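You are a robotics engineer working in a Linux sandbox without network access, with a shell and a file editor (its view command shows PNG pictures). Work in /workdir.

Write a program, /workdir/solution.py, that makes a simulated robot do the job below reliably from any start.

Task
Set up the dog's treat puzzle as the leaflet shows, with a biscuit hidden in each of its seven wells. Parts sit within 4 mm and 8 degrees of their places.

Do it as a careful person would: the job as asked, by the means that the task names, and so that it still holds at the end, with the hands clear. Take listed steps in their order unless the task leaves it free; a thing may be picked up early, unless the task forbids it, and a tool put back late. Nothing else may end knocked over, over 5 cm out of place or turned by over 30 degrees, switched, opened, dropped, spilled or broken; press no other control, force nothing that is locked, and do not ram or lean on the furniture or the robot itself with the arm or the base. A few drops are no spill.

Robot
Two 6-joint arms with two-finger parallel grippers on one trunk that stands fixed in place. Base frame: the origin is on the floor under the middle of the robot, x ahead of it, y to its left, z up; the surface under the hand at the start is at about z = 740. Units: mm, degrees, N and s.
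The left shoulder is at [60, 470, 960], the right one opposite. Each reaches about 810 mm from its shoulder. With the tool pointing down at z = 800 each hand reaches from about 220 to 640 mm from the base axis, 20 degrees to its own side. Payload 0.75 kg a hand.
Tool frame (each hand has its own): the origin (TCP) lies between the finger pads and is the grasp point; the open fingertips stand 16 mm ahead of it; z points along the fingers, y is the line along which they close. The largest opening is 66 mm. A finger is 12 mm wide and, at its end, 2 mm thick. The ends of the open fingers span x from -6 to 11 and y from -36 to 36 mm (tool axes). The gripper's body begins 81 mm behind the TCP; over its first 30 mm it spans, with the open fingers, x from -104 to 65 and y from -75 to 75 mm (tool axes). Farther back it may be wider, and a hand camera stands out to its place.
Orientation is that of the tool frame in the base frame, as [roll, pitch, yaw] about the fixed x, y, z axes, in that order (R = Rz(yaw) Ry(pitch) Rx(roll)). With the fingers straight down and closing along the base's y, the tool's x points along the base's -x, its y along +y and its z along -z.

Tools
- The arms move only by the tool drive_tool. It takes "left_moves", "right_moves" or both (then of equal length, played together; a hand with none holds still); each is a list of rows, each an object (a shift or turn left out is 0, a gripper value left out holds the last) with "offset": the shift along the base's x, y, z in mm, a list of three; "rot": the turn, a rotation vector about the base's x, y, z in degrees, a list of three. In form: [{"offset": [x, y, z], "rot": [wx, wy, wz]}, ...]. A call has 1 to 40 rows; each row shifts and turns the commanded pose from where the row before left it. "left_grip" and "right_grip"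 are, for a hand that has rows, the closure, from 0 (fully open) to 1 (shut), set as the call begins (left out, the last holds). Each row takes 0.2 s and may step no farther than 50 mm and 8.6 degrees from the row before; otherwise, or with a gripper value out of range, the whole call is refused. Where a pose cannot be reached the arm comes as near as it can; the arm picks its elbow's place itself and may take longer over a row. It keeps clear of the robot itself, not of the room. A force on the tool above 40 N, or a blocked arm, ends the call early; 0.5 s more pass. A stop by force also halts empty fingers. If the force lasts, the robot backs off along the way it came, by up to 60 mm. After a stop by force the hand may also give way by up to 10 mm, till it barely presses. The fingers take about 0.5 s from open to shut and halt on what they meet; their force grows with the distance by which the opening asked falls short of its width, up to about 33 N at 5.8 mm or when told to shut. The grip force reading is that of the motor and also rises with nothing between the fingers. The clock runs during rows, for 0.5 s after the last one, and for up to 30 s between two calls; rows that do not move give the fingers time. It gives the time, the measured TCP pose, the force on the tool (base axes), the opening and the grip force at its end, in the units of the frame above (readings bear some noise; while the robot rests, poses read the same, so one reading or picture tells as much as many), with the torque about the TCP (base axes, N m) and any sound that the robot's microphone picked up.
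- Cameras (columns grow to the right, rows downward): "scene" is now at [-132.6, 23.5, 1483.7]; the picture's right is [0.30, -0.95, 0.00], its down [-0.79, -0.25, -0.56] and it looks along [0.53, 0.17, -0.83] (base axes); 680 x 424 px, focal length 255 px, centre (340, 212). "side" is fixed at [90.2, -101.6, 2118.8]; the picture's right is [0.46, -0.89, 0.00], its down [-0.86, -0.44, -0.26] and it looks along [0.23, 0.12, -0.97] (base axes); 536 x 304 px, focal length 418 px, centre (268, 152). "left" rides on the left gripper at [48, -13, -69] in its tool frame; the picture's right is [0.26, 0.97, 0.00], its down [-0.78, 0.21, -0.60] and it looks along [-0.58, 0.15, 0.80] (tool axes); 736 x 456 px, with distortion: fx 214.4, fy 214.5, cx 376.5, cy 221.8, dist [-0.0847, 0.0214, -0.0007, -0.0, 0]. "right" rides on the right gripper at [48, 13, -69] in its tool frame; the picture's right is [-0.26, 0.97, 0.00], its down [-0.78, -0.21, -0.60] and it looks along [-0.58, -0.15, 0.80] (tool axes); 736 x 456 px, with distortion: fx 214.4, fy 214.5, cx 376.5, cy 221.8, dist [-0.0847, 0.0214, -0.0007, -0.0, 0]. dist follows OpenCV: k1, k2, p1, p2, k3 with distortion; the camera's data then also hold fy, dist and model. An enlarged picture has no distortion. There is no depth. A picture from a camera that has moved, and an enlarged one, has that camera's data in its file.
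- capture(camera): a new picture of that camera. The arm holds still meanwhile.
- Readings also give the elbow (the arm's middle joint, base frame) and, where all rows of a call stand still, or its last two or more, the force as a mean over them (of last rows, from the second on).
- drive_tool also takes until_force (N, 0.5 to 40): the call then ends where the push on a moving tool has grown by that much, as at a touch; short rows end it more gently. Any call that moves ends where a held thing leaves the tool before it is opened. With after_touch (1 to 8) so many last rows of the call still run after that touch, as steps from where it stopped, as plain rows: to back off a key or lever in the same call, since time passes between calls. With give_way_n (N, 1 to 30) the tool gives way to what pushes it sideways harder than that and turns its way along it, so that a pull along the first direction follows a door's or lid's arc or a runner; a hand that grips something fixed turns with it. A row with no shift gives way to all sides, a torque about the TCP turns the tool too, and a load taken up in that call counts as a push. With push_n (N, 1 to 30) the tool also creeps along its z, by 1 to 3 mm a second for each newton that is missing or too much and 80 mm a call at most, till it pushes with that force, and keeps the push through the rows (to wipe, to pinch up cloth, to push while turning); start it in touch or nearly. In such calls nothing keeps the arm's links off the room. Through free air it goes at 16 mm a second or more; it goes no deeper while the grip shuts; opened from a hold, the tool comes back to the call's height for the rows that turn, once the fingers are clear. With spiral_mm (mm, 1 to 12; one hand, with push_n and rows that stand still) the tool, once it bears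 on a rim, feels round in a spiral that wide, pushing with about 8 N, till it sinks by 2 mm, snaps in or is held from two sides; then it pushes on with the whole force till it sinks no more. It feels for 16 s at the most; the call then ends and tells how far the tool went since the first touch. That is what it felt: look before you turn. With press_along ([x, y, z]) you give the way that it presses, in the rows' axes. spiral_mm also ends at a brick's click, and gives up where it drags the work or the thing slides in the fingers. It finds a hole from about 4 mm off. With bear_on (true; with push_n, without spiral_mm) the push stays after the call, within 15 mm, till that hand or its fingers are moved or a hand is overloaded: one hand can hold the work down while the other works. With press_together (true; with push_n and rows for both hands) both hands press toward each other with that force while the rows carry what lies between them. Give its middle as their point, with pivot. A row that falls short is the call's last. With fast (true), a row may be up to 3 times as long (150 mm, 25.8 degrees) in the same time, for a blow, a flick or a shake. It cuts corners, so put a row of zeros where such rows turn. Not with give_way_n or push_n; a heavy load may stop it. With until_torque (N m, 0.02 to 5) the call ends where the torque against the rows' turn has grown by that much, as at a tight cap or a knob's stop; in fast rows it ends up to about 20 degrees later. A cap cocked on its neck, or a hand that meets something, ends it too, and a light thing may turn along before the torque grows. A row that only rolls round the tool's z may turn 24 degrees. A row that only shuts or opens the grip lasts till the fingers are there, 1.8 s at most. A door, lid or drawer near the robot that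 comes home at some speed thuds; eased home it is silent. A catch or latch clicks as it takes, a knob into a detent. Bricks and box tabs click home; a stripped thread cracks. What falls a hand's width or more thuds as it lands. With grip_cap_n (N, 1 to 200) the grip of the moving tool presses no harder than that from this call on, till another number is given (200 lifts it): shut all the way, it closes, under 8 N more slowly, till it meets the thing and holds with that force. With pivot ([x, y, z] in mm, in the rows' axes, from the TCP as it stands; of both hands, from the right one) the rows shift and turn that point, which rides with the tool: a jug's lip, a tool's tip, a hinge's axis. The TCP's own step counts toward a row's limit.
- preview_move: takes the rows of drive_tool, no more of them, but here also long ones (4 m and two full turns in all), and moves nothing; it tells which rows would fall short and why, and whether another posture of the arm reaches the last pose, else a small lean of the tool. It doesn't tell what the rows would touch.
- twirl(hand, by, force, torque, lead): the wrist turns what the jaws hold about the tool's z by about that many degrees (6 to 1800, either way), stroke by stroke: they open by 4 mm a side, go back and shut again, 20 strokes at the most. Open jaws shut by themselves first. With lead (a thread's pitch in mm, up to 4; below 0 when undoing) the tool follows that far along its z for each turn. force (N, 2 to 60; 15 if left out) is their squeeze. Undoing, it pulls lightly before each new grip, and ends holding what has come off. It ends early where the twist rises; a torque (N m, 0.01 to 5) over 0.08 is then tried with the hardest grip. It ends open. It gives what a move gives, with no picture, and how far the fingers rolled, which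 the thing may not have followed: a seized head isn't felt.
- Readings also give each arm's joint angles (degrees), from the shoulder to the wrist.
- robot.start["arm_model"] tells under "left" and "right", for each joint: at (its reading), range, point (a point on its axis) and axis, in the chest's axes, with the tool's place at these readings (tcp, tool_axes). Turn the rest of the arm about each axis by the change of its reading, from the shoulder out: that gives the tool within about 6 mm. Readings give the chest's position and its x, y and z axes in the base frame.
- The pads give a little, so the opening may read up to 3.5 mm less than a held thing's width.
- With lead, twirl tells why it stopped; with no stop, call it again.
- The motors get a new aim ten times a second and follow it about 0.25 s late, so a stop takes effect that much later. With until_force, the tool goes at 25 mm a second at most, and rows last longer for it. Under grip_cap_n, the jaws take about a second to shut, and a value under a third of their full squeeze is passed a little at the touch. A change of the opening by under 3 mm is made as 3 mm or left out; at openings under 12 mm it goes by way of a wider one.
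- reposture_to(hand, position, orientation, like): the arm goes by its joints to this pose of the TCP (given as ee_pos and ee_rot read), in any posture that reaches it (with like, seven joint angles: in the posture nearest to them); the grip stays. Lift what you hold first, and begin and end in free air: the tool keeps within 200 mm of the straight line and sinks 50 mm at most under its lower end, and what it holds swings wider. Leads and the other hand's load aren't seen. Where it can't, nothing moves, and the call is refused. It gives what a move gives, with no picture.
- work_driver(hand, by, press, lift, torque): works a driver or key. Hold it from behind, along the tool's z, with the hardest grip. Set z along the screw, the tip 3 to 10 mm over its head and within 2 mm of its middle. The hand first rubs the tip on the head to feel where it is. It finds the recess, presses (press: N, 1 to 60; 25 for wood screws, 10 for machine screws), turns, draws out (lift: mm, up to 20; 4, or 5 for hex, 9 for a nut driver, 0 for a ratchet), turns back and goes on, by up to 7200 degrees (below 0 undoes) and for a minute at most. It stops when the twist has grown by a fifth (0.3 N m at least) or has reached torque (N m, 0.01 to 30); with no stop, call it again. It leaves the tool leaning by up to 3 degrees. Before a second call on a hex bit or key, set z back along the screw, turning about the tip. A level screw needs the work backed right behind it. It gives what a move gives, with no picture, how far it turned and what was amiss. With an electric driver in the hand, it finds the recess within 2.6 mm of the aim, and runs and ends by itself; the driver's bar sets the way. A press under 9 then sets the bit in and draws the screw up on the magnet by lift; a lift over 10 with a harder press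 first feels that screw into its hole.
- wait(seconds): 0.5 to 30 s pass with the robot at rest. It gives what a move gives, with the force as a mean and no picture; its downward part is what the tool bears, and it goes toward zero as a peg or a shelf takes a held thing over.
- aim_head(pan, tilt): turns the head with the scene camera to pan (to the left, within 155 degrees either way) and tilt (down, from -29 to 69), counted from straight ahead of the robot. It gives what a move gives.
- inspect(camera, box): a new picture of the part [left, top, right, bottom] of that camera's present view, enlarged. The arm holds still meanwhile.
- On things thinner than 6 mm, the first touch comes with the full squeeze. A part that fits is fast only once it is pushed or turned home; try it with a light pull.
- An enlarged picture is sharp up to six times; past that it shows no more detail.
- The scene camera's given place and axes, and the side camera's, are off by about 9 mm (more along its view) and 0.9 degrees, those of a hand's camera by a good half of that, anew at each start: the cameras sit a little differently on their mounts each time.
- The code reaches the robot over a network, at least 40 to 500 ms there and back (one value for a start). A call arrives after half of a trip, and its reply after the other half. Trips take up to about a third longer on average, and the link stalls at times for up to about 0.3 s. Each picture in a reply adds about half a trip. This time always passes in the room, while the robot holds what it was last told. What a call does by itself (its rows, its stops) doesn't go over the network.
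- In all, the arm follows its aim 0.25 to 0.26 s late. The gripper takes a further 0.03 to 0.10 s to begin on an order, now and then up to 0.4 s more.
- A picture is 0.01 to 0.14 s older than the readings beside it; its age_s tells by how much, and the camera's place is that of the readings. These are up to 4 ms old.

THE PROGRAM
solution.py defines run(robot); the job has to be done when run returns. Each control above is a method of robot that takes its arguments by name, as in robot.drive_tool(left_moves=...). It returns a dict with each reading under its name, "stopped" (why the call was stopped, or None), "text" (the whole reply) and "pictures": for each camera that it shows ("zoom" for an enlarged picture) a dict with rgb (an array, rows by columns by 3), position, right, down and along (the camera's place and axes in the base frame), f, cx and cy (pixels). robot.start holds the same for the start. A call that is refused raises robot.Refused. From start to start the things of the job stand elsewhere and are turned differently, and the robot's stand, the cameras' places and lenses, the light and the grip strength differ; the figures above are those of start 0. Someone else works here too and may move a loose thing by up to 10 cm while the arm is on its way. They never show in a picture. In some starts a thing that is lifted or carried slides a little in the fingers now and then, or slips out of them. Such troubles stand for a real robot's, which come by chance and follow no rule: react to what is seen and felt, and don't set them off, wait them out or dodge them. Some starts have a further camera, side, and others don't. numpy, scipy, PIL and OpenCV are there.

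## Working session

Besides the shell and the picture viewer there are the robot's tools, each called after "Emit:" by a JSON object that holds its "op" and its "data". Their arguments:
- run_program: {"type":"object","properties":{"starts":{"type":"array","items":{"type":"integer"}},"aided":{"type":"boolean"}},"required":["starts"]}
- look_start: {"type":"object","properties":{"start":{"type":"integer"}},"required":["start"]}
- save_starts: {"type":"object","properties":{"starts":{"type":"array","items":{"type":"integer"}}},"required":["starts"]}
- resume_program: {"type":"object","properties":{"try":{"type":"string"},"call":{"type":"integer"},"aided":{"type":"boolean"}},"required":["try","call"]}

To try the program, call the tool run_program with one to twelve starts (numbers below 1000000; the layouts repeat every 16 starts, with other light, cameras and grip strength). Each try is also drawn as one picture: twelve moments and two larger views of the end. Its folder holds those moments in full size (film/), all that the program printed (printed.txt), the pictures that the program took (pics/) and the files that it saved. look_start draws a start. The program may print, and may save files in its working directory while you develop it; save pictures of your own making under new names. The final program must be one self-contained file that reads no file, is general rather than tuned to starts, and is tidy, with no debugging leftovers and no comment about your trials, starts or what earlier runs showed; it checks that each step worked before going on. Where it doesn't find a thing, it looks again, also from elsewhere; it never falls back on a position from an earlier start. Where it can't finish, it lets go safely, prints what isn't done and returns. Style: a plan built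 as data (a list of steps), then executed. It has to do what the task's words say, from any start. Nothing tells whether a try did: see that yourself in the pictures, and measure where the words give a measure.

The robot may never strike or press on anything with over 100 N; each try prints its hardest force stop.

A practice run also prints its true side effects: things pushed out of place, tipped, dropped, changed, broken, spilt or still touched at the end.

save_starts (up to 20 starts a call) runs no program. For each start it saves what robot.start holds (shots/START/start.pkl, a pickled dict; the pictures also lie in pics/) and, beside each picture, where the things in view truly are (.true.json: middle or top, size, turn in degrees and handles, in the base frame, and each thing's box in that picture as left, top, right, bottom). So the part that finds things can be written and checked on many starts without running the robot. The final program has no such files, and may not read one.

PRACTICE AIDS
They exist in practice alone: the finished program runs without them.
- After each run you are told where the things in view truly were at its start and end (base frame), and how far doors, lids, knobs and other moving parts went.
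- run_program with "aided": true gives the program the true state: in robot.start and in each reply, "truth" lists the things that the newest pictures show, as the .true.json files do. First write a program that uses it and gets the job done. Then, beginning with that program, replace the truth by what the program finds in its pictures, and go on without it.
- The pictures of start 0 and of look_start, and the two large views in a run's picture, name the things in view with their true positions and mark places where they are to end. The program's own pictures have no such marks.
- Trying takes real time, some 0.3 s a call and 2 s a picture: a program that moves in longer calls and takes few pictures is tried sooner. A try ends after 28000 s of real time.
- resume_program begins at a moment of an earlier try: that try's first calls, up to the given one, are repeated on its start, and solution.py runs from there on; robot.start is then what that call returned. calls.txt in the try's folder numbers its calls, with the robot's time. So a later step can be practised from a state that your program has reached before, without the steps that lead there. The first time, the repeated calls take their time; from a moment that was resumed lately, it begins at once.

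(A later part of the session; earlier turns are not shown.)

```bash
cd /workdir && cat src/50_scene*
```

```text
# ---------------------------------------------------------------- what lies where

AREA = np.array([[150.0, -820.0], [1000.0, 820.0]])
MAT_HEIGHT = 7.0
STOCK = {"biscuit": 7, "blue": 1, "red": 1, "yellow": 1, "bone": 1, "green": 2, "orange": 2}


def grid(low, high, cell):
    return np.mgrid[low[0]:high[0]:cell, low[1]:high[1]:cell].transpose(1, 2, 0)


def cells(points, cell):
    """Indices of the points in a map of the area."""
    index = np.clip(points[..., :2] - AREA[0] + cell / 2, 0, AREA[1] - AREA[0] - 1) // cell
    return index[..., 0].astype(int), index[..., 1].astype(int)


def footprint(points, cell):
    mask = np.zeros(((AREA[1] - AREA[0]) // cell).astype(int), np.uint8)
    return cv2.fillConvexPoly(mask, cv2.convexHull(np.int32(cells(points, cell)[::-1]).T.copy()), 1) > 0


def at_height(places, z):
    return np.concatenate([places, np.broadcast_to(z, places.shape[:-1])[..., None]], -1)


def peaks(score, apart, least, count):
    """Indices of the highest local maxima."""
    found = np.argwhere((score >= cv2.dilate(score, np.ones((apart, apart)))) & (score > least))
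    return distinct(found[np.argsort(-score[tuple(found.T)])], apart / 2, count).astype(int)


def mean_over(image, rows, columns=None):
    return cv2.blur(np.float32(image), (int(columns or rows) | 1, int(rows) | 1))


@dataclass(eq=False)
class Part:
    kind: str
    pose: np.ndarray
    score: float = 1.0      # how well it fitted when last seen
    seat: np.ndarray = None     # its pose on the board, once it sits there

    @property
    def shape(self):
        return KINDS[self.kind].shape

    @property
    def centre(self):
        return apply(self.pose, UP * self.shape.middle)

    @property
    def bottom(self):
        return apply(self.pose, self.shape.points)[:, 2].min()

    @property
    def sunk(self):
        """How far the pose has it in the table, beyond what a fit may be off."""
        return max(TABLE - 4 - self.bottom, 0)

    @property
    def peak(self):
        return max(apply(self.pose, self.shape.points), key=lambda point: point[2])


def laid(shape, place, rotation):
    """The pose of a shape that is turned so, with its middle over the place and its lowest point as high as that."""
    T = pose(place, rotation) @ pose(-UP * shape.middle)
    return raised(T, place[2] - apply(T, shape.points)[..., 2].min())


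class Sheltered:
    """A part's shape without the edges that the board hides."""

    def __init__(self, shape, on_board):
        self.shape, self.on_board = shape, on_board

    def edges(self, eye):
        rows = self.shape.edges(eye)
        if (np.abs(self.on_board[:2, 3]) > np.add(Board.HALF, 80)).any():
            return rows
        return rows[Board.shows(apply(self.on_board, rows[:, :3]) + UP * 0.7, apply(self.on_board, eye))]


class Scene:
    """The board, the parts, the mats and the leaflet, as the cameras have shown them."""

    def __init__(self, rig):
        self.rig = rig
        self.parts = []
        self.casts = {}
        self.leaflet = np.zeros((0, 3))
        self.mats = np.zeros(grid(*AREA, 2).shape[:2], bool)
        self.front = AREA[0, 0]     # of the table
        self.fallen = set()         # the kinds of which a part may have tumbled
        self.failures = []          # poses of a hand in which the present step went wrong

    @property
    def loose(self):
        return [part for part in self.parts if part.seat is None]

    @property
    def placed(self):
        return [part for part in self.parts if part.seat is not None]

    def without(self, part):
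        return [other for other in self.parts if other is not part]

    def follow_board(self):
        for part in self.placed:
            part.pose = self.rig.board @ part.seat

    def view(self, name, picture, gap=None):
        view = View(name, picture, self.casts.get(name, (0, 0)))
        if gap is not None:
            view.blocked = view.silhouette(inv(self.rig.mount(name)), Fingers(gap).solids, picture["f"] / 80)
        return view

    def onto(self, view, points, *images):
        """Whether the points are in sight, and what the images show there."""
        pixels = view.pixels(inv(self.rig.camera(view)), points)
        in_sight = view.inside(pixels, 0) & (sample(np.float32(view.blocked), pixels) < 0.5)
        return [in_sight] + [sample(np.float32(image), pixels) for image in images]

    def hidden_by(self, view, parts, grow=2):
        to_camera, mask = inv(self.rig.camera(view)), np.zeros_like(view.blocked)
        for part in parts:
            if view.inside(view.pixels(to_camera, part.centre), -150):
                mask |= view.silhouette(to_camera @ part.pose, part.shape.solids)
        return grown(mask, grow)

    def sight_fingers(self, view, gap):
        def seen():
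            return inv(self.rig.mount(view.name))

        guess, cov = self.rig.expect(seen)
        fit = Tracker(view, Fingers(gap), Fingers.cues(view)).search(guess, 1.5 * cov + spread(0.1, 0.3))
        if fit.match > 0.7:
            self.rig.learn(seen, fit.pose, fit.cov + spread(0.2, 0.2))
        return fit.match > 0.7

    def sight_board(self, view, doubts=((0.3, 0.1), (8, 3))):
        """The board's pose as the view has it, or None. It may have shifted and turned by each doubt in turn."""
        def seen():
            return inv(self.rig.camera(view)) @ self.rig.board

        self.follow_board()
        tracker = Tracker(view, Board(), Board.cues(view), self.hidden_by(view, self.parts))
        for doubt in doubts:
            self.rig.loosen_board(*doubt)
            guess, cov = self.rig.expect(seen)
            noise = spread(0.05, 0.5)
            if view.name in SHOULDERS:
                noise = spread(0.2, 0.7, inv(guess) @ inv(self.rig.mount(view.name)))
            fit = tracker.search(guess, 1.5 * cov + 3 * noise, 3000)
            if fit.match > 0.5 and fit.count > 80:
                self.rig.learn(seen, fit.pose, fit.cov + noise)
                self.follow_board()
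                if view.name not in self.casts:
                    deck = view.silhouette(fit.pose, [box(125, 83, 26, Board.DECK)]) & ~tracker.blocked
                    self.casts[view.name] = np.median(view.tint[deck], 0)
                return self.rig.camera(view) @ fit.pose
        return None

    def spot_board(self, view):
        """Likely places of the board, as x, y and yaw: cool grey oblongs on the table."""
        found = []
        for yaw in range(-180, 0, 10):
            frame = pose((*AREA.mean(0), TABLE), rot_z(yaw))
            points = apply(frame, at_height(grid((-850, -850), (850, 850), 5), Board.DECK))
            in_sight, tint, grey = self.onto(view, points, view.tint, view.grey)
            in_sight &= ((points[..., :2] > AREA[0]) & (points[..., :2] < AREA[1])).all(2)
            tint = tint - np.median(tint[in_sight], 0) + TINTS["wood"]
            like = in_sight & (np.hypot(tint[..., 0], tint[..., 1]) < 0.16) & (grey > 0.4 * np.median(grey[in_sight]))
            score = 1.6 * mean_over(like, 50, 34) - mean_over(like, 66, 52)
            found += [(score[i, j], *points[i, j, :2], yaw) for i, j in peaks(score, 40, 0.5, 3)]
        return distinct(np.array(sorted(found, reverse=True)).reshape(-1, 4)[:, 1:], 150, 3)

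    def sight_table(self, view):
        """Notes the front edge of the table, the mats and the leaflet."""
        points = at_height(grid(*AREA, 2), TABLE + 3)
        in_sight, wood, mat, grey, light = self.onto(
            view, points, view.coloured(["wood", "biscuit"]), view.coloured(["mat"]), view.coloured(["grey"]), view.grey)
        usual = np.median(light[in_sight & (wood > 0.5)])
        bare = (in_sight & (wood > 0.5) & (light > 0.55 * usual))[:, np.abs(points[0, :, 1]) < 450]
        self.front = points[np.argmax(bare.mean(1) > 0.6), 0, 0]

        def patches(mask, least):
            contours = cv2.findContours(np.uint8(grown(grown(mask & in_sight, -2), 2)), cv2.RETR_EXTERNAL, cv2.CHAIN_APPROX_SIMPLE)[0]
            return [np.float32(c[:, 0, ::-1] * 2 + AREA[0]) for c in contours if cv2.contourArea(c) * 4 > least]

        self.mats = np.zeros_like(self.mats)
        for patch in patches((mat > 0.5) & (light > 0.4 * usual), 20000):
            self.mats |= footprint(cv2.boxPoints(cv2.minAreaRect(patch)), 2)
        behind = apply(inv(self.rig.board), points)[..., 1] > Board.HALF[1] + 50
        for patch in sorted(patches(behind & (grey > 0.5) & (light > usual), 20000), key=cv2.contourArea)[-1:]:
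            corners = cv2.approxPolyDP(cv2.convexHull(patch), 14, True)[:, 0]
            foot = at_height(np.array(max(zip(corners, np.roll(corners, -1, 0)), key=lambda ends: ends[0][1] - ends[1][1])), TABLE)
            along = unit(foot[1] - foot[0])
            foot, back = foot + np.outer((-15, 15), along), np.cross(UP, along)
            self.leaflet = np.vstack([foot, foot + 130 * back + 280 * UP, foot + 200 * back + 280 * UP, foot + 200 * back])

    def on_board(self, points):
        return (np.abs(apply(inv(self.rig.board), points)[..., :2]) < Board.HALF).all(-1)

    def in_well(self, part):
        return self.on_board(part.centre) and part.bottom < TABLE + Board.DECK - 6

    def floor(self, shape, places):
        """About the height at which a part would stand at these places."""
        points = at_height(places.reshape(-1, 2), TABLE)
        height, on_board = MAT_HEIGHT * mean_over(self.mats, 11)[cells(points, 2)], self.on_board(points)
        under = apply(inv(self.rig.board), points)[on_board, None] + circle(0, 0, 0, 0.7 * shape.half_width, count=8)[:, :3]
        height[on_board] = Board.height(under[..., 0], under[..., 1]).max(1)
        return TABLE + height.reshape(places.shape[:-1])

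    def grounded(self, view, part):
        """A part's distance shows worst, so one that stands flat is moved along the line of sight, nearer to its floor."""
        off, ray = self.floor(part.shape, part.pose[:2, 3]) - part.pose[2, 3], part.centre - self.rig.camera(view)[:3, 3]
        return pose(0.6 * off * ray / ray[2]) @ part.pose if lean_of(part.pose) < 3 and abs(off) < 5 else part.pose

    def tracker(self, view, kind, guess, others):
        eye = self.rig.camera(view)[:3, 3]
        distance = norm(Part(kind, guess).centre - eye)
        in_front = [other for other in others if norm(other.centre - eye) < distance - 5]
        shape = Sheltered(KINDS[kind].shape, inv(self.rig.board) @ guess)
        return Tracker(view, shape, KINDS[kind].cues(view), self.hidden_by(view, in_front))

    def rate(self, tracker, kind, fit):
        """The part where the fit has it, scored by its edges, its colour and how it stands out all round."""
        view, colour = tracker.view, tracker.cues[COLOUR]
        part = Part(kind, self.rig.camera(view) @ fit.pose, 0.0)
        inside = view.silhouette(fit.pose, part.shape.clear, -1) & ~tracker.blocked
        edges, pixels, normals = tracker.edges(fit.pose)
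        beside = (pixels + normals * (2 + 0.05 * np.sqrt(inside.sum())))[None, edges[:, 6] == COLOUR]
        if inside.any() and beside.size:
            fill = view.coloured(KINDS[kind].tints)[inside].mean()
            stands_out = np.clip((np.median(colour[inside]) - sample(colour, beside)) / 0.15, 0, 1).mean()
            framed = view.inside(view.pixels(fit.pose, part.shape.points)).mean()
            part.score = fit.match * np.sqrt(stands_out) * min(fill / 0.6, 1) * min(fit.count / 30, framed / 0.8, 1)
        return part

    def track(self, view, kind, guess, cov, others=()):
        """The part as it is seen near a guessed pose."""
        tracker = self.tracker(view, kind, guess, others)
        return self.rate(tracker, kind, tracker.search(inv(self.rig.camera(view)) @ guess, cov, 800))

    def examine(self, view, kind, place, others):
        """The part standing about there, turned any way, flat or on an edge."""
        shape, to_camera = KINDS[kind].shape, inv(self.rig.camera(view))
        tracker = self.tracker(view, kind, pose(place), others)
        turn, doubt = 12 if shape.period else 0.01, 2.5 if view.name in SHOULDERS else 1.0
        found = []
        for lean, rise, bonus in ((min(200 / shape.radius, 15), 3.0, 0.0), (0.3, doubt, 0.04)):
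            fits = [tracker.search(to_camera @ pose(place, rot_z(yaw)), spread((lean, lean, turn), (7, 7, 2)), 800, 3)
                    for yaw in ((0, 30, 60) if shape.period else (0,))]
            best = inv(to_camera) @ max(fits, key=lambda fit: fit.match).pose
            for quarter in (0, 90) if shape.period else (0,):
                flat = pose((*best[:2, 3], place[2]), rot_z(yaw_of(best) + quarter))
                fit = tracker.refine(to_camera @ spun(best, quarter), to_camera @ flat,
                                     spread((lean, lean, turn), (8, 8, rise)), (3, 2, 1.5, 1, 0.8, 0.8))
                found.append((fit.match + bonus - 0.04 * Part(kind, inv(to_camera) @ fit.pose).sunk, fit))
        return self.rate(tracker, kind, max(found, key=lambda pair: pair[0])[1])

    def examine_tumbled(self, view, kind, place, others):
        """The part lying about there on its side or on its top."""
        shape = KINDS[kind].shape

        def near(place, rotation, turn, shift):
            guess = laid(shape, at_height(place[:2], self.floor(shape, place[:2])), rotation)
            part = self.track(view, kind, guess, spread(turn, (shift, shift, 4), pose(UP * shape.middle, rotation.T)), others)
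            part.score /= 1 + (min(abs(lean - lean_of(part.pose)) for lean, _ in shape.rests) / 25) ** 2 + part.sunk / 12
            return part

        found = [near(place, rot_z(fall) @ rot_y(lean) @ rot_z(-azimuth), (7, 7, 12), 10)
                 for lean, azimuth in shape.rests for fall in range(0, 360 if lean < 180 else shape.period or 1, 30)]
        for shift in (7, 3):
            found = [near(part.centre, part.pose[:3, :3], 5, shift) for part in sorted(found, key=lambda part: -part.score)[:4]]
        return max(found, key=lambda part: part.score)

    def find(self, view, low, high):
        """The loose parts that the view shows within these bounds."""
        places = at_height(grid(low, high, 10), TABLE)
        places = places[self.onto(view, places)[0]][:, :2]
        if not len(places):
            return []
        places = grid(places.min(0) - 50, places.max(0) + 50, 2)
        found, placed = [], self.placed
        to_camera = inv(self.rig.camera(view))
        taken = self.hidden_by(view, placed) | view.silhouette(to_camera, [self.leaflet])
        board = view.silhouette(to_camera @ self.rig.board, [box(*Board.HALF, 0, Board.LIP)], 2)
        for name, kind in KINDS.items():
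            size, floor = kind.shape.half_width, self.floor(kind.shape, places)
            in_sight, fill, colour = self.onto(view, at_height(places, floor + kind.shape.middle),
                                               view.coloured(kind.tints) & ~taken, kind.cues(view)[COLOUR])
            inner, outer = (mean_over(colour * in_sight, k * size) / (mean_over(in_sight, k * size) + 1e-3) for k in (0.7, 2))
            score = mean_over(fill * in_sight, 0.7 * size) * np.tanh((inner - outer) / 0.3)
            score *= ((places > low) & (places < high)).all(2)
            for i, j in peaks(np.float32(score), int(1.6 * size), 0.15, STOCK[name] + 4):
                place = np.r_[places[i, j], floor[i, j]]
                found.append(self.examine(view, name, place, placed))
                if name in self.fallen and found[-1].score < 0.72:
                    other = self.examine_tumbled(view, name, place, placed)
                    if other.score > max(found[-1].score + 0.1, 0.68 if view.name in SHOULDERS else 0.55):
                        found[-1] = other
                if kind.pale and self.onto(view, found[-1].centre[None, None], board)[1] > 0.5:
                    found[-1].score *= 0.6
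        return [part for part in found if part.score > 0.45]

    def add(self, found):
        """Takes in sightings, the best first, unless their place is taken or all of their kind are known."""
        for part in sorted(found, key=lambda part: -part.score):
            if sum(other.kind == part.kind for other in self.parts) < STOCK[part.kind] and not any(
                    norm((other.centre - part.centre)[:2]) < 0.7 * (other.shape.half_width + part.shape.half_width)
                    for other in self.loose):
                self.parts.append(part)

    def update(self, found, wanted):
        """Takes in sightings from nearby. Tells whether the wanted part was among them."""
        stale = self.loose
        for reach in (25, 130):
            for part in sorted(found, key=lambda part: -part.score):
                like = [old for old in stale if old.kind == part.kind and norm(old.centre - part.centre) < reach]
                if like and (reach == 25 or wanted in like):
                    old = min(like, key=lambda old: norm(old.centre - part.centre)) if reach == 25 else wanted
                    if old is wanted or part.score > 0.6:
                        old.pose, old.score = part.pose, part.score
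                    stale.remove(old)
                    found = [other for other in found if norm(other.centre - part.centre) > 15]
        self.add([part for part in found if part.score > 0.6])
        return wanted not in stale
```

```bash
cd /workdir && cat src/60_planner* src/47_arm*
```

```text
# ---------------------------------------------------------------- choosing grips and ways

AZIMUTHS = np.arange(0, 360, 10)
JOINT_LOW, JOINT_HIGH = np.array([-150, -60, 32, -100, 15, -130]), np.array([150, 70, 150, 100, 115, 130])


@dataclass(frozen=True)
class Grip:
    """One way to hold a shape, from any azimuth in its axes or only from those listed."""

    tilt: float
    height: float       # of the fingers' ends
    width: float
    force: float
    azimuths: tuple = ()
    beyond: float = 0.0     # how far the ends reach past the shape's axis
    penalty: float = 0.0

    @property
    def wide(self):
        return min(self.width + 17, FULL_GAP)

    @property
    def loose(self):
        return min(self.width + 7, FULL_GAP)

    def tool(self, azimuth):
        ends = rot_z(azimuth) @ [self.beyond, 0, self.height]
        return pose(ends, tool_axes(azimuth, self.tilt)) @ pose(-Fingers.END)

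    @property
    def costs(self):
        return np.where(np.isin(AZIMUTHS, self.azimuths or AZIMUTHS), self.penalty, np.inf)


TILTS = (-20, -10, 0, 5, 10, 15, 20, 25, 30, 35, 40, 45, 50)


def from_above(height, width, force, azimuths=(), reach=0.0, penalty=0.0, most=50):
    return [Grip(tilt, height + 0.06 * abs(tilt), width, force, azimuths, reach * tilt, penalty + (tilt / 25) ** 2)
            for tilt in TILTS if tilt <= most]


def from_all_round(height, width, force, azimuths=()):
    return [Grip(tilt, height - 3 * np.cos(tilt * DEG), width, force, azimuths, 3 * np.sin(tilt * DEG)) for tilt in range(-175, 180, 10)]


GRIPS = {BISCUIT: from_above(7.5, 26, 6), CUP: from_above(26, 40, 8), COVER: from_above(13, 20, 20),
         BONE: from_above(18, 12, 20, (90, 270), 0.16, most=25) + from_above(17, 48, 20, (0, 180), penalty=2)}
RIGHTING_GRIPS = {BISCUIT: from_all_round(7.5, 26, 6), CUP: from_all_round(23, 40, 8),
                  COVER: from_all_round(2.3, 56, 15, (0, 180)) + from_all_round(2.3, 53, 15, (90, 270)),
                  BONE: from_all_round(7, 56, 15, (0, 180)) + from_all_round(7, 53, 15, (90, 270))}


@lru_cache
def hand_points(gap):
    """Points all over the fingers, the camera and the front of the gripper's body, in the tool's axes."""
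    points = []
    for solid in Fingers(gap).solids:
        ends = solid[np.array(list(itertools.combinations(range(len(solid)), 2)))]
        inner = np.vstack([solid, *np.linspace(ends[:, 0], ends[:, 1], 9)])
        points.append(distinct(inner, 5 if solid[:, 2].max() > 0 else 14, 60))
    body = np.mgrid[-116:70:9j, -80:80:8j, -77:-78:1j].reshape(3, -1).T
    side = np.mgrid[70:71:1j, -80:80:8j, -100:-160:3j].reshape(3, -1).T
    camera = np.mgrid[40:66:2j, -30:30:4j, -60:-61:1j].reshape(3, -1).T
    return np.vstack([*points, body, side, camera])


def strain(side, tools):
    """How awkward these poses are for the arm; infinite beyond its reach."""
    q = joints(side, tools)
    cost = 0.5 * (q[..., 5] / 80) ** 2 + 0.5 * (q[..., 3] / 50) ** 2
    cost += 1.5 * (np.clip(56 - q[..., 2], 0, None) / 16) ** 3 + (np.clip(35 - q[..., 4], 0, None) / 15) ** 2
    cost += (np.clip(q[..., 1] - 63, 0, None) / 4) ** 2
    return np.where(((q > JOINT_LOW) & (q < JOINT_HIGH)).all(-1), cost, np.inf)


@dataclass
class Leg:
    """A part's way in one hand."""

    cost: float
    side: str = None
    grip: Grip = None
    azimuth: float = 0.0    # of the grip, in the part's axes
    target: np.ndarray = None
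    final: bool = False

    @property
    def safe(self):
        return self.cost < 80


class Planner:
    """A map of how high everything but one part stands, and the choices that follow from it."""

    MARGINS = ((1, 0, 8.0), (4, 2, 0.4), (10, 5, 0.12))     # sideways, upward, cost of each mm within them

    def __init__(self, scene, without=None):
        self.scene, self.places = scene, grid(*AREA, 2)
        local = apply(inv(scene.rig.board), at_height(self.places, TABLE))
        z = TABLE + np.maximum(MAT_HEIGHT * scene.mats, Board.height(local[..., 0], local[..., 1]))
        z[self.places[..., 0] < PLATFORM_FRONT] = PLATFORM_TOP
        self.bare = (np.abs(local[..., :2]) > Board.HALF).any(2) & (self.places[..., 0] > scene.front)
        for part in scene.without(without):
            for points in (apply(part.pose, solid) for solid in part.shape.solids):
                under = footprint(points, 2)
                z[under], self.bare[under] = np.maximum(z[under], points[:, 2].max()), False
        if len(scene.leaflet):
            foot, slope, under = scene.leaflet[0], scene.leaflet[2] - scene.leaflet[0], footprint(scene.leaflet, 2)
            z[under] = TABLE + slope[2] * np.clip((self.places[under] - foot[:2]) @ slope[:2] / norm(slope[:2]) ** 2, 0, 1)
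            self.bare[under] = False
        self.maps = [cv2.dilate(np.float32(z), cv2.getStructuringElement(cv2.MORPH_ELLIPSE, (aside | 1,) * 2)) + up
                     for aside, up, _ in self.MARGINS]

    def depths(self, tools, points):
        """For each margin and each pose: how far the points sink into things."""
        points = apply(tools, points)
        at = cells(points, 2)
        return np.array([(heights[at] - points[..., 2]).max(1) for heights in self.maps])

    def costs(self, side, tools, gap):
        cost = strain(side, tools)
        near = np.isfinite(cost)
        if near.any():
            cost[near] += np.array(self.MARGINS)[:, 2] @ np.clip(self.depths(tools[near], hand_points(gap)), 0, 15)
        for failed in self.scene.failures:
            cost += 4 * np.exp(-np.square(difference(tools, failed) / (60, 60, 200, 35, 35, 35)).sum(1))
        return cost

    def table(self, side, shape, T, taking):
        """The cost of each grip and azimuth for taking or leaving a part at this pose."""
        return np.array([self.costs(side, T @ grip.tool(AZIMUTHS), grip.wide if taking else grip.loose) for grip in GRIPS[shape]])

    def spots(self, part, near=None):
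        """Flat free places near that point, or else within both arms' reach, with the cost of being cramped there."""
        edge = grown(self.scene.mats, 3) & ~grown(self.scene.mats, -3)
        room = 2 * cv2.distanceTransform(np.uint8(self.bare & ~edge), cv2.DIST_L2, 5) - part.shape.radius
        cramped = (np.clip(22 - room, 0, None) / 10) ** 2
        far = np.max([np.linalg.norm(self.places - shoulder[:2], axis=2) for shoulder in SHOULDERS.values()], 0)
        remote = (np.clip(far - 570, 0, None) if near is None else np.linalg.norm(self.places - near[:2], axis=2)) / 40
        ranked = self.places[room > 2][np.argsort((cramped + remote)[room > 2])[:20000]]
        return [(cramped[cells(place, 2)], pose(at_height(place, self.scene.floor(part.shape, place))))
                for place in distinct(ranked, 24, 12)]

    def route(self, part, target):
        """The first leg of the part's best way to the target: straight there, or to where it can be taken anew."""
        if lean_of(part.pose) > 33 and not self.scene.in_well(part):
            return self.righting(part)
        shape, count = part.shape, len(AZIMUTHS)
        own = np.array([grip.costs for grip in GRIPS[shape]])
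        every = np.arange(count)
        alike = every[::shape.period * count // 360 or 1]

        def turns(table, steps):
            return np.array([np.roll(table, -k, 1) for k in steps])

        def leg(side, costs, steps, place, final):
            k, row, column = np.unravel_index(costs.argmin(), costs.shape)
            return Leg(costs.min(), side, GRIPS[shape][row], AZIMUTHS[column], spun(place, AZIMUTHS[steps[k]]), final)

        take = {side: own + self.table(side, shape, part.pose, True) for side in SHOULDERS}
        leave = {side: turns(self.table(side, shape, target, False), alike) for side in SHOULDERS}
        legs = [leg(side, take[side] + leave[side], alike, target, True) for side in SHOULDERS]
        nearer = part.centre + 60 * unit(min((shoulder - part.centre for shoulder in SHOULDERS.values()), key=norm))
        for near, good_enough in ((None, 2.5), (nearer, 14)):
            for cramped, spot in self.spots(part, near) if min(leg.cost for leg in legs) > good_enough else ():
                there = {side: turns(self.table(side, shape, spot, True), every) for side in SHOULDERS}
                onward = np.min([(there[side] + own + leave[side].min(0)).min((1, 2)) for side in SHOULDERS], 0)
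                extra = cramped + 2 + np.minimum(onward, 20)
                legs += [leg(side, take[side] + there[side] + extra[:, None, None], every, spot, False) for side in SHOULDERS]
        return min(legs, key=lambda leg: leg.cost)

    def righting(self, part):
        """A leg that leaves a tumbled part nearly upright, or else turned partway, or else only easier to get at."""
        shape, lean, legs = part.shape, lean_of(part.pose), []
        for side, shoulder in SHOULDERS.items():
            outward = unit((part.centre - shoulder) * (1, 1, 0))
            # A hand tilts inward best near its shoulder and outward best far from it; a part left lying is turned to suit.
            spots = [(*spot, facing * outward) for reach, facing in ((400, -1), (600, 1))
                     for spot in self.spots(part, shoulder + reach * outward)[:2]]
            for grip in RIGHTING_GRIPS[shape]:
                tools = part.pose @ grip.tool(AZIMUTHS)
                take = grip.costs + self.costs(side, tools, grip.wide) + (tools[:, 2, 1] / 0.12) ** 2
                azimuth = AZIMUTHS[take.argmin()]
                leans = {left: (4 * left / shape.tipping) ** 2 for left in range(0, int(0.85 * shape.tipping), 5)}
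                leans.update({rest: 22 for rest, towards in shape.rests
                              if rest < lean - 35 and (not shape.period or towards == azimuth % shape.period)})
                leans[lean] = 34
                for left, sign, (cramped, spot, facing) in itertools.product(leans, (-1, 1), spots):
                    if take.min() < 60 and abs(wrap(grip.tilt - sign * left)) <= 55:
                        targets = laid(shape, spot[:3, 3], rot_z(AZIMUTHS) @ rot_y(sign * left) @ rot_z(-azimuth))
                        costs = take.min() + self.costs(side, targets @ grip.tool(azimuth), grip.loose) + cramped + leans[left]
                        costs += 3 * (left > shape.tipping) * targets[:, :3, 2] @ facing
                        legs.append(Leg(costs.min(), side, grip, azimuth, targets[costs.argmin()], False))
        return min(legs, key=lambda leg: leg.cost, default=Leg(np.inf))

    def way(self, side, start, goal, points, least):
        """Up, across and down: stretches of poses that keep the points clear of everything, and so high on a long way."""
        ends = joints(side, np.array([start, goal]))
        share = np.linspace(0, 1, int(np.abs(ends[1] - ends[0]).max()) + 3)
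        level = forward(side, ends[0] + share[:, None] * (ends[1] - ends[0]))
        level[:, 2, 3] = start[2, 3] + share * (goal[2, 3] - start[2, 3])
        inward = unit((SHOULDERS[side] - level[:, :3, 3]) * (1, 1, 0)) * np.sin(np.pi * share)[:, None]
        least = TABLE + least * (norm((goal - start)[:2, 3]) > 60) - (points @ level[:, 2, :3].T).min()
        ways = []
        for bend in (0, 60, 120):
            across = pose(bend * inward) @ level
            height = max((across[:, 2, 3] + self.depths(across, points)[-1]).max() + 10, least)
            across[:, 2, 3] = np.maximum(across[:, 2, 3], height)
            ways.append((height + 0.5 * bend, across))
        across = min(ways, key=lambda way: way[0])[1]
        return line(start, across[0]), across, line(across[-1], goal)


class Setback(Exception):
    """Things are not as expected, so they have to be looked at anew."""


class GivingUp(Exception):
    """The job cannot be finished."""


class Arm:
    """One arm. Its joints stay behind their aim by their sag and their friction, so the aim leads by as much."""

    SCATTER = np.array([0.04, 0.15, 0.25, 0.2, 0.25, 0.15])     # degrees by which a joint misses a short move
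    CARE = np.diag([1, 1, 0.6, 0.3, 0.3, 0.2])                  # how much a mm or a degree of a miss counts
    ENDS = pose(Fingers.END)

    def __init__(self, robot, rig, side):
        self.robot, self.rig, self.side = robot, rig, side
        self.note(robot.start)
        self.aim = self.q
        self.way = np.zeros(6)          # the way each joint last turned
        self.trim = np.zeros((2, 6))    # learnt extra lead, for either way

    def note(self, reply):
        self.read, self.gap = read_pose(reply, self.side), reply[self.side + "_finger_gap"]

    @property
    def q(self):
        return joints(self.side, self.read)

    @property
    def tool(self):
        return self.rig.tool(self.side, self.read)

    def reading(self, T):
        """What the joints read when the tool truly is there."""
        return joints(self.side, T) - self.rig.x[Rig.JOINTS[self.side]]

    def swung(self, T, rise):
        """Where the shoulder alone takes the tool from T when it lifts it by so much."""
        lever = norm((T[:3, 3] - SHOULDERS[self.side])[:2])
        return forward(self.side, joints(self.side, T) - [0, rise / lever / DEG, 0, 0, 0, 0])

    def lead(self, q, way):
        lever = norm((wrist_of(forward(self.side, q)) - SHOULDERS[self.side])[:2])
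        sag = np.array([0, -1.8 * lever / 550, -0.2, 0, 0, 0])
        friction = np.array([0.17, 0.22 + lever / 500, 0.36, 0.13, 0.22, 0.15])
        return sag + friction * way + np.where(way > 0, *self.trim)

    def reposture(self, T):
        """Goes to a pose in free air in such a way that the aim is known afterwards."""
        angles = Rotation.from_matrix(T[:3, :3]).as_euler("xyz", degrees=True)
        like = np.insert(joints(self.side, T), 2, 0)
        self.note(self.robot.reposture_to(hand=self.side, position=T[:3, 3].tolist(), orientation=angles.tolist(), like=like.tolist()))
        self.aim, self.way, self.trim = joints(self.side, T), np.zeros(6), np.zeros((2, 6))

    def send(self, aims, gap=None, **options):
        """Takes the aim through these joint angles."""
        poses, rows = forward(self.side, np.array([self.aim, *aims])), []
        for d in difference(poses[1:], poses[:-1]):
            count = int(max(norm(d[:3]) / 45, norm(d[3:]) / 8)) + 1
            rows += count * [{"offset": (d[:3] / count).tolist(), "rot": (d[3:] / count).tolist()}]
        if gap is not None:
            options[self.side + "_grip"] = float(np.clip(1 - gap / FULL_GAP, 0, 1))
        for first in range(0, len(rows), 40):
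            reply = self.robot.drive_tool(**{self.side + "_moves": rows[first:first + 40]}, **options)
            self.note(reply)
            if reply["stopped"] or "out of reach" in reply["text"]:
                self.aim = self.q + self.lead(self.q, self.way)
                raise Setback(reply["stopped"] or "the arm fell short")
        self.aim = aims[-1]

    def drive(self, stretches, step, free=True, **options):
        """Takes the joints' readings along each stretch in turn. A free arm learns from where it ends."""
        at, aims, turned_at_all = self.q, [self.aim], np.zeros(6, bool)
        for stretch in stretches:
            poses = forward(self.side, stretch)
            d = difference(poses[1:], poses[:-1])
            effort = np.r_[0, np.cumsum(np.maximum(np.linalg.norm(d[:, :3], axis=1) / step, np.linalg.norm(d[:, 3:], axis=1) / 5))]
            eased = (1 - np.cos(np.linspace(0, np.pi, int(1.3 * effort[-1]) + 2)[1:])) / 2 * effort[-1]
            for k, q in enumerate(np.array([np.interp(eased, effort, angles) for angles in stretch.T]).T):
                turning = np.abs(q - at) > 0.02
                self.way = np.where(turning, np.sign(q - at), self.way)
                for goal in (at, q) if k == 0 else (q,):
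                    aims.append(np.where(turning, goal + self.lead(goal, self.way), aims[-1]))
                at, turned_at_all = np.where(turning, q, at), turned_at_all | turning
        self.send(aims[1:] + 3 * aims[-1:], **options)
        if free:
            short = np.clip(at - self.q, -0.8, 0.8) * turned_at_all
            lesson = 0.6 * short - 0.3 * np.clip(short, -self.SCATTER, self.SCATTER)
            self.trim = np.clip(self.trim + lesson * np.where([self.way > 0, self.way < 0], 1, 0.5), -2.5, 2.5)

    def follow(self, *stretches, step=30.0, **options):
        self.drive([self.reading(poses) for poses in stretches], step, **options)

    def lift(self, height):
        self.follow(line(self.tool, raised(self.tool, height)), step=12)

    def move(self, goal, at=ENDS, care=CARE, step=8.0, free=True):
        """A short straight move. Joints that would add more error at the given frame than they take away stay still."""
        path = self.reading(line(self.tool, goal))
        change = path[-1] - path[0]
        J = care @ difference(forward(self.side, path[-1] + 0.01 * np.eye(6)) @ at, forward(self.side, path[-1]) @ at).T / 0.01
        choices = []
        for used in np.array(list(itertools.product((0, 1), repeat=6)))[1:]:
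            A = J * used
            x = np.linalg.solve(A.T @ A + 0.01 * np.eye(6), A.T @ J @ change + 0.01 * used * change)
            choices.append((norm(J @ (x - change)) ** 2 + norm(A * self.SCATTER) ** 2, x, used))
        _, x, used = min(choices, key=lambda choice: choice[0])
        self.drive([path[0] + used * (path - path[0] + np.linspace(0, x - change, len(path)))], step, free)

    def miss(self, goal, at=ENDS, care=CARE):
        return norm(care @ difference(goal @ at, self.tool @ at))

    def settle(self, goal, within, at=ENDS, care=CARE, tries=4):
        """Moves, again if need be, till the given frame is within so many mm of where the goal has it."""
        for _ in range(tries):
            if self.miss(goal, at, care) < within:
                break
            self.move(goal, at, care)

    def set_gap(self, gap, **options):
        self.send([self.aim] * 3, gap, **options)
```

```bash
cd /workdir && cat dev/offc.py; cat dev/hook.py; cat build.sh; cat dev/sq
```

```text
# ================================================================ DEV: let parts go off-centre once
_fit = Job.fit
_spoilt = set()
_rng = np.random.default_rng(3)
def _bad_fit(self, seat):
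    ok = _fit(self, seat); key = (self.load.part.kind, tuple(seat[:2, 3].round()))
    if ok and key not in _spoilt:
        _spoilt.add(key); arm, shape = self.load.arm, self.load.part.shape
        d = {BISCUIT: (3.5, 5, 6.5, 8, 4.5, 5.5, 11)[len(_spoilt) % 7], CUP: _rng.uniform(5, 12)}.get(shape, _rng.uniform(4, 8))
        a = _rng.uniform(0, 2 * np.pi); rim = SOCKETS[shape][0]
        up = TABLE + rim + (2 if shape in (BISCUIT, CUP) else 6) - self.load.carried.bottom
        arm.move(raised(arm.tool, up)); arm.move(pose((d * np.cos(a), d * np.sin(a), 0)) @ arm.tool)
        _log('SPOILT', key, round(d, 1))
    return ok
Job.fit = _bad_fit


# ================================================================ DEV HOOK
import pickle, time, copy, os, traceback
np.set_printoptions(precision=1, suppress=True, linewidth=200)
DEV = dict(calls=0, truth=None, events=[], ctl=[], t=0.0, file=None)
def _log(*a):
    if DEV['file'] is None: DEV['file'] = open('dev.txt', 'w')
    print(f"[{DEV['calls']}]", *a, file=DEV['file'], flush=True)
class _Robot:
    def __init__(self, robot):
        self._r, self.start, self.Refused = robot, robot.start, robot.Refused
    def __getattr__(self, name):
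        f = getattr(self._r, name)
        def call(**kw):
            DEV['calls'] += 1
            r = f(**kw)
            if 'time_s' in r and name != 'capture': DEV.setdefault('raw', []).append((DEV['calls'], name, kw, {k: v for k, v in r.items() if k not in ('pictures', 'truth')}))
            if r.get('truth'): DEV['truth'] = r['truth']
            DEV['t'] = r.get('time_s', DEV['t']); DEV['reply'] = r
            if r.get('stopped') or 'reach' in r['text'] or 'sound' in r['text'].lower() or 'heard' in r['text'].lower(): _log('REPLY', name, r.get('stopped'), r['text'][:400].replace('\n', ' | '))
            return r
        return call
def _kind(t): return [k for k in ('biscuit', 'blue', 'red', 'yellow', 'bone', 'green', 'orange', 'board', '') if k in t['name']][0]
def _true(scene, part):
    tr = DEV['truth'] or []
    b = [t for t in tr if _kind(t) == 'board']
    if b: DEV['B'] = pose(b[0]['centre'][:2] + [740], rot_z(b[0]['yaw']))
    c = [t for t in tr if _kind(t) == part.kind]
    if not c or 'B' not in DEV: return ''
    mine = apply(inv(scene.rig.board) @ part.pose, UP * part.shape.height / 2)
    t = min(c, key=lambda t: norm(apply(inv(DEV['B']), t['centre']) - mine))
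    return f"true {apply(inv(DEV['B']), t['centre']) - UP * part.shape.height / 2} tilt {t['tilt']}" + (f" yaw {wrap(t['yaw'] - yaw_of(DEV['B']), 180):.0f}" if part.shape.period else '')
def _desc(scene, part):
    T = inv(scene.rig.board) @ part.pose
    return f"{part.kind} {part.score:.2f} at {T[:3, 3]} lean {lean_of(T):.1f} yaw {wrap(yaw_of(T), 180):.1f}"
def _wrap(cls, name):
    def deco(g):
        f = getattr(cls, name)
        setattr(cls, name, lambda self, *a, **k: g(f, self, *a, **k))
    return deco
@_wrap(Scene, 'view')
def _(f, self, *a, **k):
    v = f(self, *a, **k); v.call = DEV['calls']
    if 'job' in DEV: DEV.setdefault('looks', {})[v.call] = copy.deepcopy(_state(DEV['job'], False))
    return v
@_wrap(Job, 'work')
def _(f, self): DEV['job'] = self; return f(self)
@_wrap(Job, 'note_failure')
def _(f, self): _log('NOTE failure'); return f(self)
@_wrap(Scene, 'track')
def _(f, self, view, *a, **k):
    p = f(self, view, *a, **k); _log('  track', _desc(self, p), _true(self, p))
    DEV['events'].append((view.call, view.name, p.kind, inv(self.rig.camera(view)) @ p.pose, p.score)); return p
@_wrap(Scene, 'find')
def _(f, self, view, *a, **k):
    F = f(self, view, *a, **k)
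    for p in F:
        DEV['events'].append((view.call, view.name, p.kind, inv(self.rig.camera(view)) @ p.pose, p.score))
        if view.name != 'scene': _log('  found', _desc(self, p), _true(self, p))
    return F
@_wrap(Scene, 'sight_board')
def _(f, self, view, *a, **k):
    before = inv(self.rig.camera(view)) @ self.rig.board
    B = f(self, view, *a, **k)
    if B is None: _log('  board NOT SEEN', DEV['bfit'])
    else:
        T = inv(self.rig.camera(view)) @ B; DEV['events'].append((view.call, view.name, 'board', T, 1))
        _log('  board', DEV['bfit'], 'off', motion_of(inv(before) @ T) / np.repeat([DEG, 1], 3), 'rest', motion_of(inv(self.rig.board) @ B) / np.repeat([DEG, 1], 3))
    return B
@_wrap(Arm, 'move')
def _(f, self, goal, *a, **k):
    d0 = difference(goal, self.tool); f(self, goal, *a, **k)
    _log('  move', self.side, d0, '->', difference(self.tool, goal), 'F', np.array(DEV['reply'][self.side + '_wrist_force']))
@_wrap(Arm, 'follow')
def _(f, self, *s, **k):
    f(self, *s, **k); _log('  follow', self.side, s[-1][-1][:3, 3], '->', difference(self.tool, s[-1][-1]), 'q', self.q.round())
@_wrap(Arm, 'drive')
def _(f, self, s, *a, **k):
    before = (self.q, self.aim.copy(), self.way.copy(), self.trim.copy()); f(self, s, *a, **k)
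    DEV['ctl'].append((DEV['calls'], self.side, *before, s[-1][-1], self.q, self.aim.copy(), self.way.copy(), k.get('free', True), len(s)))
@_wrap(Arm, 'set_gap')
def _(f, self, gap, **k):
    t = self.tool; f(self, gap, **k); _log('  gap', gap, '->', self.gap, 'force', DEV['reply'][self.side + '_gripper_force'], 'moved', difference(self.tool, t)[:3])
@_wrap(Arm, 'reposture')
def _(f, self, T):
    f(self, T); _log('reposture', self.aim - self.q, DEV['reply']['text'][:200].replace('\n', ' | '))
@_wrap(Job, 'take')
def _(f, self, part, leg, *a):
    _log('TAKE', _desc(self.scene, part), leg.side, 'tilt', leg.grip.tilt, f'cost {leg.cost:.1f}', 'final', leg.final); r = f(self, part, leg, *a)
    _log('TOOK', r and (r.side, r.grip.tilt, int(r.azimuth), round(float(r.cost), 1), r.final)); return r
@_wrap(Job, 'fit')
def _(f, self, *a):
    n = DEV['calls']; r = f(self, *a); _log('FIT', self.load.part.kind, r, DEV['calls'] - n); return r
@_wrap(Job, 'sight_seat')
def _(f, self, view, board, part, *a):
    f(self, view, board, part, *a); _log('SEAT', part.kind, None if part.seat is None else part.seat[:2, 3])
@_wrap(Job, 'review')
def _(f, self):
    f(self); _log('REVIEW', [str(s) for s in self.undone])
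@_wrap(Setback, '__init__')
def _(f, self, *a):
    f(self, *a); _log('SETBACK', *a)
@_wrap(Tracker, 'search')
def _(f, self, *a, **k):
    r = f(self, *a, **k)
    if isinstance(self.shape, Board): DEV['bfit'] = f'{r.match:.2f}/{r.count}'
    return r
@_wrap(Job, 'survey')
def _(f, self, *a):
    f(self, *a); _log('SURVEY', len(self.scene.parts), 'front', self.scene.front, [(p.kind[:3], round(float(p.score), 2)) for p in self.scene.loose])
    for p in self.scene.loose:
        if lean_of(p.pose) > 25: _log('  TUMBLED', _desc(self.scene, p), _true(self.scene, p))
def _state(job, mats=True):
    return dict(rig=job.rig.__dict__, scene={k: v if mats or k != 'mats' else np.packbits(v) for k, v in job.scene.__dict__.items() if k not in ('rig', 'parts')}, parts=[(p.kind, p.pose, p.score, p.seat) for p in job.scene.parts],
                arms={s: {k: v for k, v in a.__dict__.items() if k not in ('robot', 'rig')} for s, a in job.arms.items()}, out=job.out and job.out.side, calls=DEV['calls'])
def _stepper(name):
    @_wrap(Job, name)
    def _(f, self, step):
        pickle.dump(_state(self), open(f"state{DEV['calls']}.pkl", 'wb'))
        _log('STEP', self.plan.index(step), step, f"t {DEV['t']:.0f} cpu {time.process_time():.0f} real {time.time() - DEV['t0']:.0f}"); return f(self, step)
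_stepper('put'); _stepper('slide')
_run = run
def run(robot):
    DEV['t0'] = time.time()
    if RESUME:
        st = pickle.load(open(RESUME, 'rb')); DEV['calls'] = st['calls']
        def init(self, robot, plan):
            self.robot, self.plan, self.load, self.rig = robot, plan, None, Rig.__new__(Rig); self.rig.__dict__.update(st['rig']); self.scene = Scene(self.rig); self.scene.__dict__.update(st['scene'])
            self.scene.parts = [Part(*p) for p in st['parts']]; self.arms = {s: Arm.__new__(Arm) for s in SHOULDERS}
            for s, a in self.arms.items(): a.__dict__.update(st['arms'][s], robot=robot, rig=self.rig)
            self.out, self.uncalibrated = st['out'] and self.arms[st['out']], []
        Job.__init__, Job.prepare = init, lambda self: None
        stock = Job.take_stock
        def first(self): Job.take_stock = stock
        Job.take_stock = first
    if PICK is not None:
        plan2 = [s for i, s in enumerate(leaflet_plan()) if i in PICK]; globals()['leaflet_plan'] = lambda: plan2
    try: _run(_Robot(robot))
    except Exception: _log(traceback.format_exc()); print(traceback.format_exc()[-600:])
    _log('END', f"t {DEV['t']:.0f} cpu {time.process_time():.0f} real {time.time() - DEV['t0']:.0f}")
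    pickle.dump(DEV.get('raw'), open('raw.pkl', 'wb')); pickle.dump(DEV.get('looks', {}), open('looks.pkl', 'wb'))
    pickle.dump((DEV['events'], DEV['ctl']), open('events.pkl', 'wb'))
#!/bin/bash
# build.sh final | build.sh dev [PICK] [RESUME]
cd /workdir
cat src/*.py > solution.py
if [ "$1" != final ]; then printf '\nPICK = %s\nRESUME = %s\n' "${2:-None}" "${3:-None}" >> solution.py; cat ${EXTRA:-} dev/hook.py >> solution.py; fi
python3 -c "import ast;ast.parse(open('/workdir/solution.py').read())"
#!/bin/bash
awk -F'[][]' -v a=$2 -v b=$3 '$2>=a && $2<=b' /workdir/runs/$1/dev.txt | grep -v "${4:-zzzz}" | cut -c1-190 | sed -E 's/ +/ /g; s/\[ /[/g'; echo
```

```bash
cd /workdir && grep -n "SPOILT\|SEAT\|SETBACK\|STEP\|TAKE\|TOOK\|SURVEY\|found" runs/020_start8/dev.txt | cut -c1-200 | head -90
```

```text
4:[10] SURVEY 15 front 244.0 [('blu', 0.98), ('red', 0.98), ('bon', 0.97), ('yel', 0.95), ('ora', 0.89), ('ora', 0.87), ('bis', 0.86), ('bis', 0.82), ('bis', 0.81), ('gre', 0.81), ('bis', 0.8), ('bis'
22:[27] STEP 0 put biscuit to (-96.0, 46.0) t 78 cpu 16 real 72
23:[27] TAKE biscuit 0.80 at [  23.8 -148.4   -0.2] lean 0.0 yaw -89.7 left tilt 5 cost 1.7 final True
26:[30]   found biscuit 0.81 at [  81.6 -133.7   -4.9] lean 0.0 yaw -89.7 true [ 104.  -153.    -0.5] tilt 0
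27:[30]   found biscuit 0.82 at [  29.6 -142.1   -3.4] lean 0.0 yaw -89.7 true [  54.  -161.    -0.5] tilt 0
32:[34] TOOK ('left', 5, 300, 1.9, True)
47:[43] SPOILT ('biscuit', (np.float64(-96.0), np.float64(46.0))) 5
54:[46] SEAT biscuit None
55:[46] STEP 0 put biscuit to (-96.0, 46.0) t 123 cpu 22 real 118
56:[46] TAKE biscuit 0.82 at [-96.   46.7  12.8] lean 0.2 yaw -70.0 left tilt 5 cost 63.5 final True
61:[48] SEAT biscuit None
62:[48]   found blue 0.79 at [-218.4   16.7    7.4] lean 0.0 yaw -15.4 true [-219.    18.     6.5] tilt 0 yaw -16
63:[48] SETBACK a biscuit part is not where it was
71:[61] SURVEY 14 front 250.0 [('blu', 0.98), ('red', 0.98), ('bon', 0.97), ('yel', 0.93), ('ora', 0.9), ('gre', 0.84), ('bis', 0.84), ('bis', 0.83), ('bis', 0.83), ('ora', 0.82), ('bis', 0.76), ('bis
72:[61] STEP 0 put biscuit to (-96.0, 46.0) t 152 cpu 41 real 163
73:[61] TAKE biscuit 0.83 at [ 105.3 -152.4   -0.1] lean 0.0 yaw -89.3 left tilt 15 cost 2.3 final True
75:[63]   found biscuit 0.86 at [ 105.8 -150.9   -3.6] lean 0.0 yaw -89.3 true [ 104.  -153.    -0.5] tilt 0
81:[68] TOOK ('left', 15, 290, 2.5, True)
113:[83] SEAT biscuit None
114:[83] STEP 0 put biscuit to (-96.0, 46.0) t 207 cpu 48 real 220
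115:[83] TAKE biscuit 0.86 at [-94.9  47.7  31.8] lean 1.8 yaw 89.7 left tilt 5 cost 2.1 final True
120:[85] SEAT biscuit None
121:[85]   found biscuit 0.49 at [-84.4  57.4  11.8] lean 28.2 yaw -89.7 true [-97.   46.   15.6] tilt 90
122:[85]   found green 0.95 at [-44.  122.    0.1] lean 2.3 yaw -89.3 true [-42.  122.   -0.5] tilt 0
128:[89] TOOK None
129:[89] STEP 0 put biscuit to (-96.0, 46.0) t 227 cpu 53 real 241
130:[89] SETBACK a biscuit part is out of reach
138:[102] SURVEY 14 front 250.0 [('blu', 0.98), ('red', 0.97), ('bon', 0.97), ('yel', 0.92), ('ora', 0.89), ('bis', 0.84), ('bis', 0.83), ('gre', 0.83), ('ora', 0.83), ('bis', 0.8), ('bis', 0.78), ('b
139:[102] STEP 0 put biscuit to (-96.0, 46.0) t 244 cpu 65 real 271
140:[102] TAKE biscuit 0.68 at [-100.9   51.8   27.2] lean 5.4 yaw -89.3 left tilt -10 cost 5.4 final True
145:[105] SEAT biscuit None
146:[105]   found green 0.81 at [-39.2 122.8  -3.9] lean 0.2 yaw -89.4 true [-42.  122.   -0.5] tilt 0
147:[105]   found red 0.95 at [-188.1 -127.6    7.7] lean 1.7 yaw 76.2 true [-191.  -129.     6.5] tilt 0 yaw -14
148:[105]   found green 0.76 at [-39.  123.1  -4.2] lean 0.1 yaw -89.4 true [-42.  122.   -0.5] tilt 0
149:[105] SETBACK a biscuit part is not where it was
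157:[119] SURVEY 14 front 250.0 [('red', 0.98), ('blu', 0.98), ('bon', 0.97), ('yel', 0.92), ('ora', 0.88), ('bis', 0.84), ('gre', 0.84), ('ora', 0.83), ('bis', 0.81), ('bis', 0.77), ('bis', 0.77), ('
158:[119] STEP 0 put biscuit to (-96.0, 46.0) t 292 cpu 84 real 324
159:[119] TAKE biscuit 0.64 at [-101.3   52.2   27. ] lean 0.0 yaw -89.4 left tilt -10 cost 5.4 final True
164:[121] SEAT biscuit None
165:[121]   found green 0.81 at [-41.3 123.6  -2.2] lean 1.4 yaw -89.3 true [-42.  122.   -0.5] tilt 0
166:[121]   found blue 0.80 at [-218.7   17.1    6.9] lean 0.1 yaw -15.3 true [-219.    18.     6.5] tilt 0 yaw -16
167:[121]   found green 0.81 at [-41.5 123.3  -2. ] lean 1.0 yaw -89.3 true [-42.  122.   -0.5] tilt 0
168:[121] SETBACK a biscuit part is not where it was
176:[134] SURVEY 14 front 250.0 [('blu', 0.98), ('red', 0.97), ('bon', 0.97), ('yel', 0.92), ('ora', 0.88), ('gre', 0.84), ('bis', 0.83), ('bis', 0.82), ('ora', 0.82), ('bis', 0.78), ('bis', 0.76), ('
177:[134] STEP 0 put biscuit to (-96.0, 46.0) t 334 cpu 104 real 373
178:[134] TAKE biscuit 0.69 at [-101.    51.8   27.2] lean 5.3 yaw -89.3 left tilt 15 cost 8.0 final True
183:[136] SEAT biscuit None
184:[136]   found green 0.87 at [-41.1 126.3  -4.2] lean 1.9 yaw -89.3 true [-42.  122.   -0.5] tilt 0
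185:[136]   found blue 0.87 at [-218.9   17.1    6.8] lean 0.0 yaw -15.5 true [-219.    18.     6.5] tilt 0 yaw -16
186:[136]   found green 0.72 at [-41.6 124.2  -3.2] lean 0.2 yaw -89.3 true [-42.  122.   -0.5] tilt 0
187:[136] SETBACK a biscuit part is not where it was
195:[149] SURVEY 14 front 250.0 [('red', 0.98), ('blu', 0.98), ('bon', 0.98), ('yel', 0.92), ('ora', 0.89), ('gre', 0.83), ('bis', 0.83), ('ora', 0.83), ('bis', 0.81), ('bis', 0.8), ('bis', 0.78), ('b
196:[149] STEP 0 put biscuit to (-96.0, 46.0) t 374 cpu 121 real 420
197:[149] TAKE biscuit 0.69 at [-100.9   51.9   27.1] lean 5.4 yaw -89.3 left tilt 25 cost 10.2 final True
202:[152] SEAT biscuit None
203:[152]   found green 0.80 at [-38.4 123.   -2.4] lean 0.1 yaw -89.4 true [-42.  122.   -0.5] tilt 0
204:[152]   found green 0.72 at [-38.2 123.2  -2.6] lean 0.1 yaw -89.4 true [-42.  122.   -0.5] tilt 0
205:[152] SETBACK a biscuit part is not where it was
213:[166] SURVEY 14 front 250.0 [('blu', 0.98), ('bon', 0.97), ('red', 0.96), ('yel', 0.93), ('ora', 0.9), ('gre', 0.83), ('bis', 0.83), ('bis', 0.82), ('bis', 0.81), ('ora', 0.8), ('bis', 0.77), ('bi
214:[166] STEP 0 put biscuit to (-96.0, 46.0) t 419 cpu 141 real 475
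215:[166] TAKE biscuit 0.65 at [-101.4   52.1   27. ] lean 0.0 yaw -89.4 left tilt 25 cost 10.0 final True
220:[168] SEAT biscuit None
221:[168]   found biscuit 0.53 at [-99.1  48.7  30.7] lean 0.0 yaw -89.4 true [-100.    45.    35.5] tilt 0
222:[168]   found green 0.89 at [-40.7 119.9   0.3] lean 1.5 yaw -89.4 true [-42.  122.   -0.5] tilt 0
226:[168] SEAT biscuit None
232:[174] TOOK ('left', -20, 180, 7.6, True)
```

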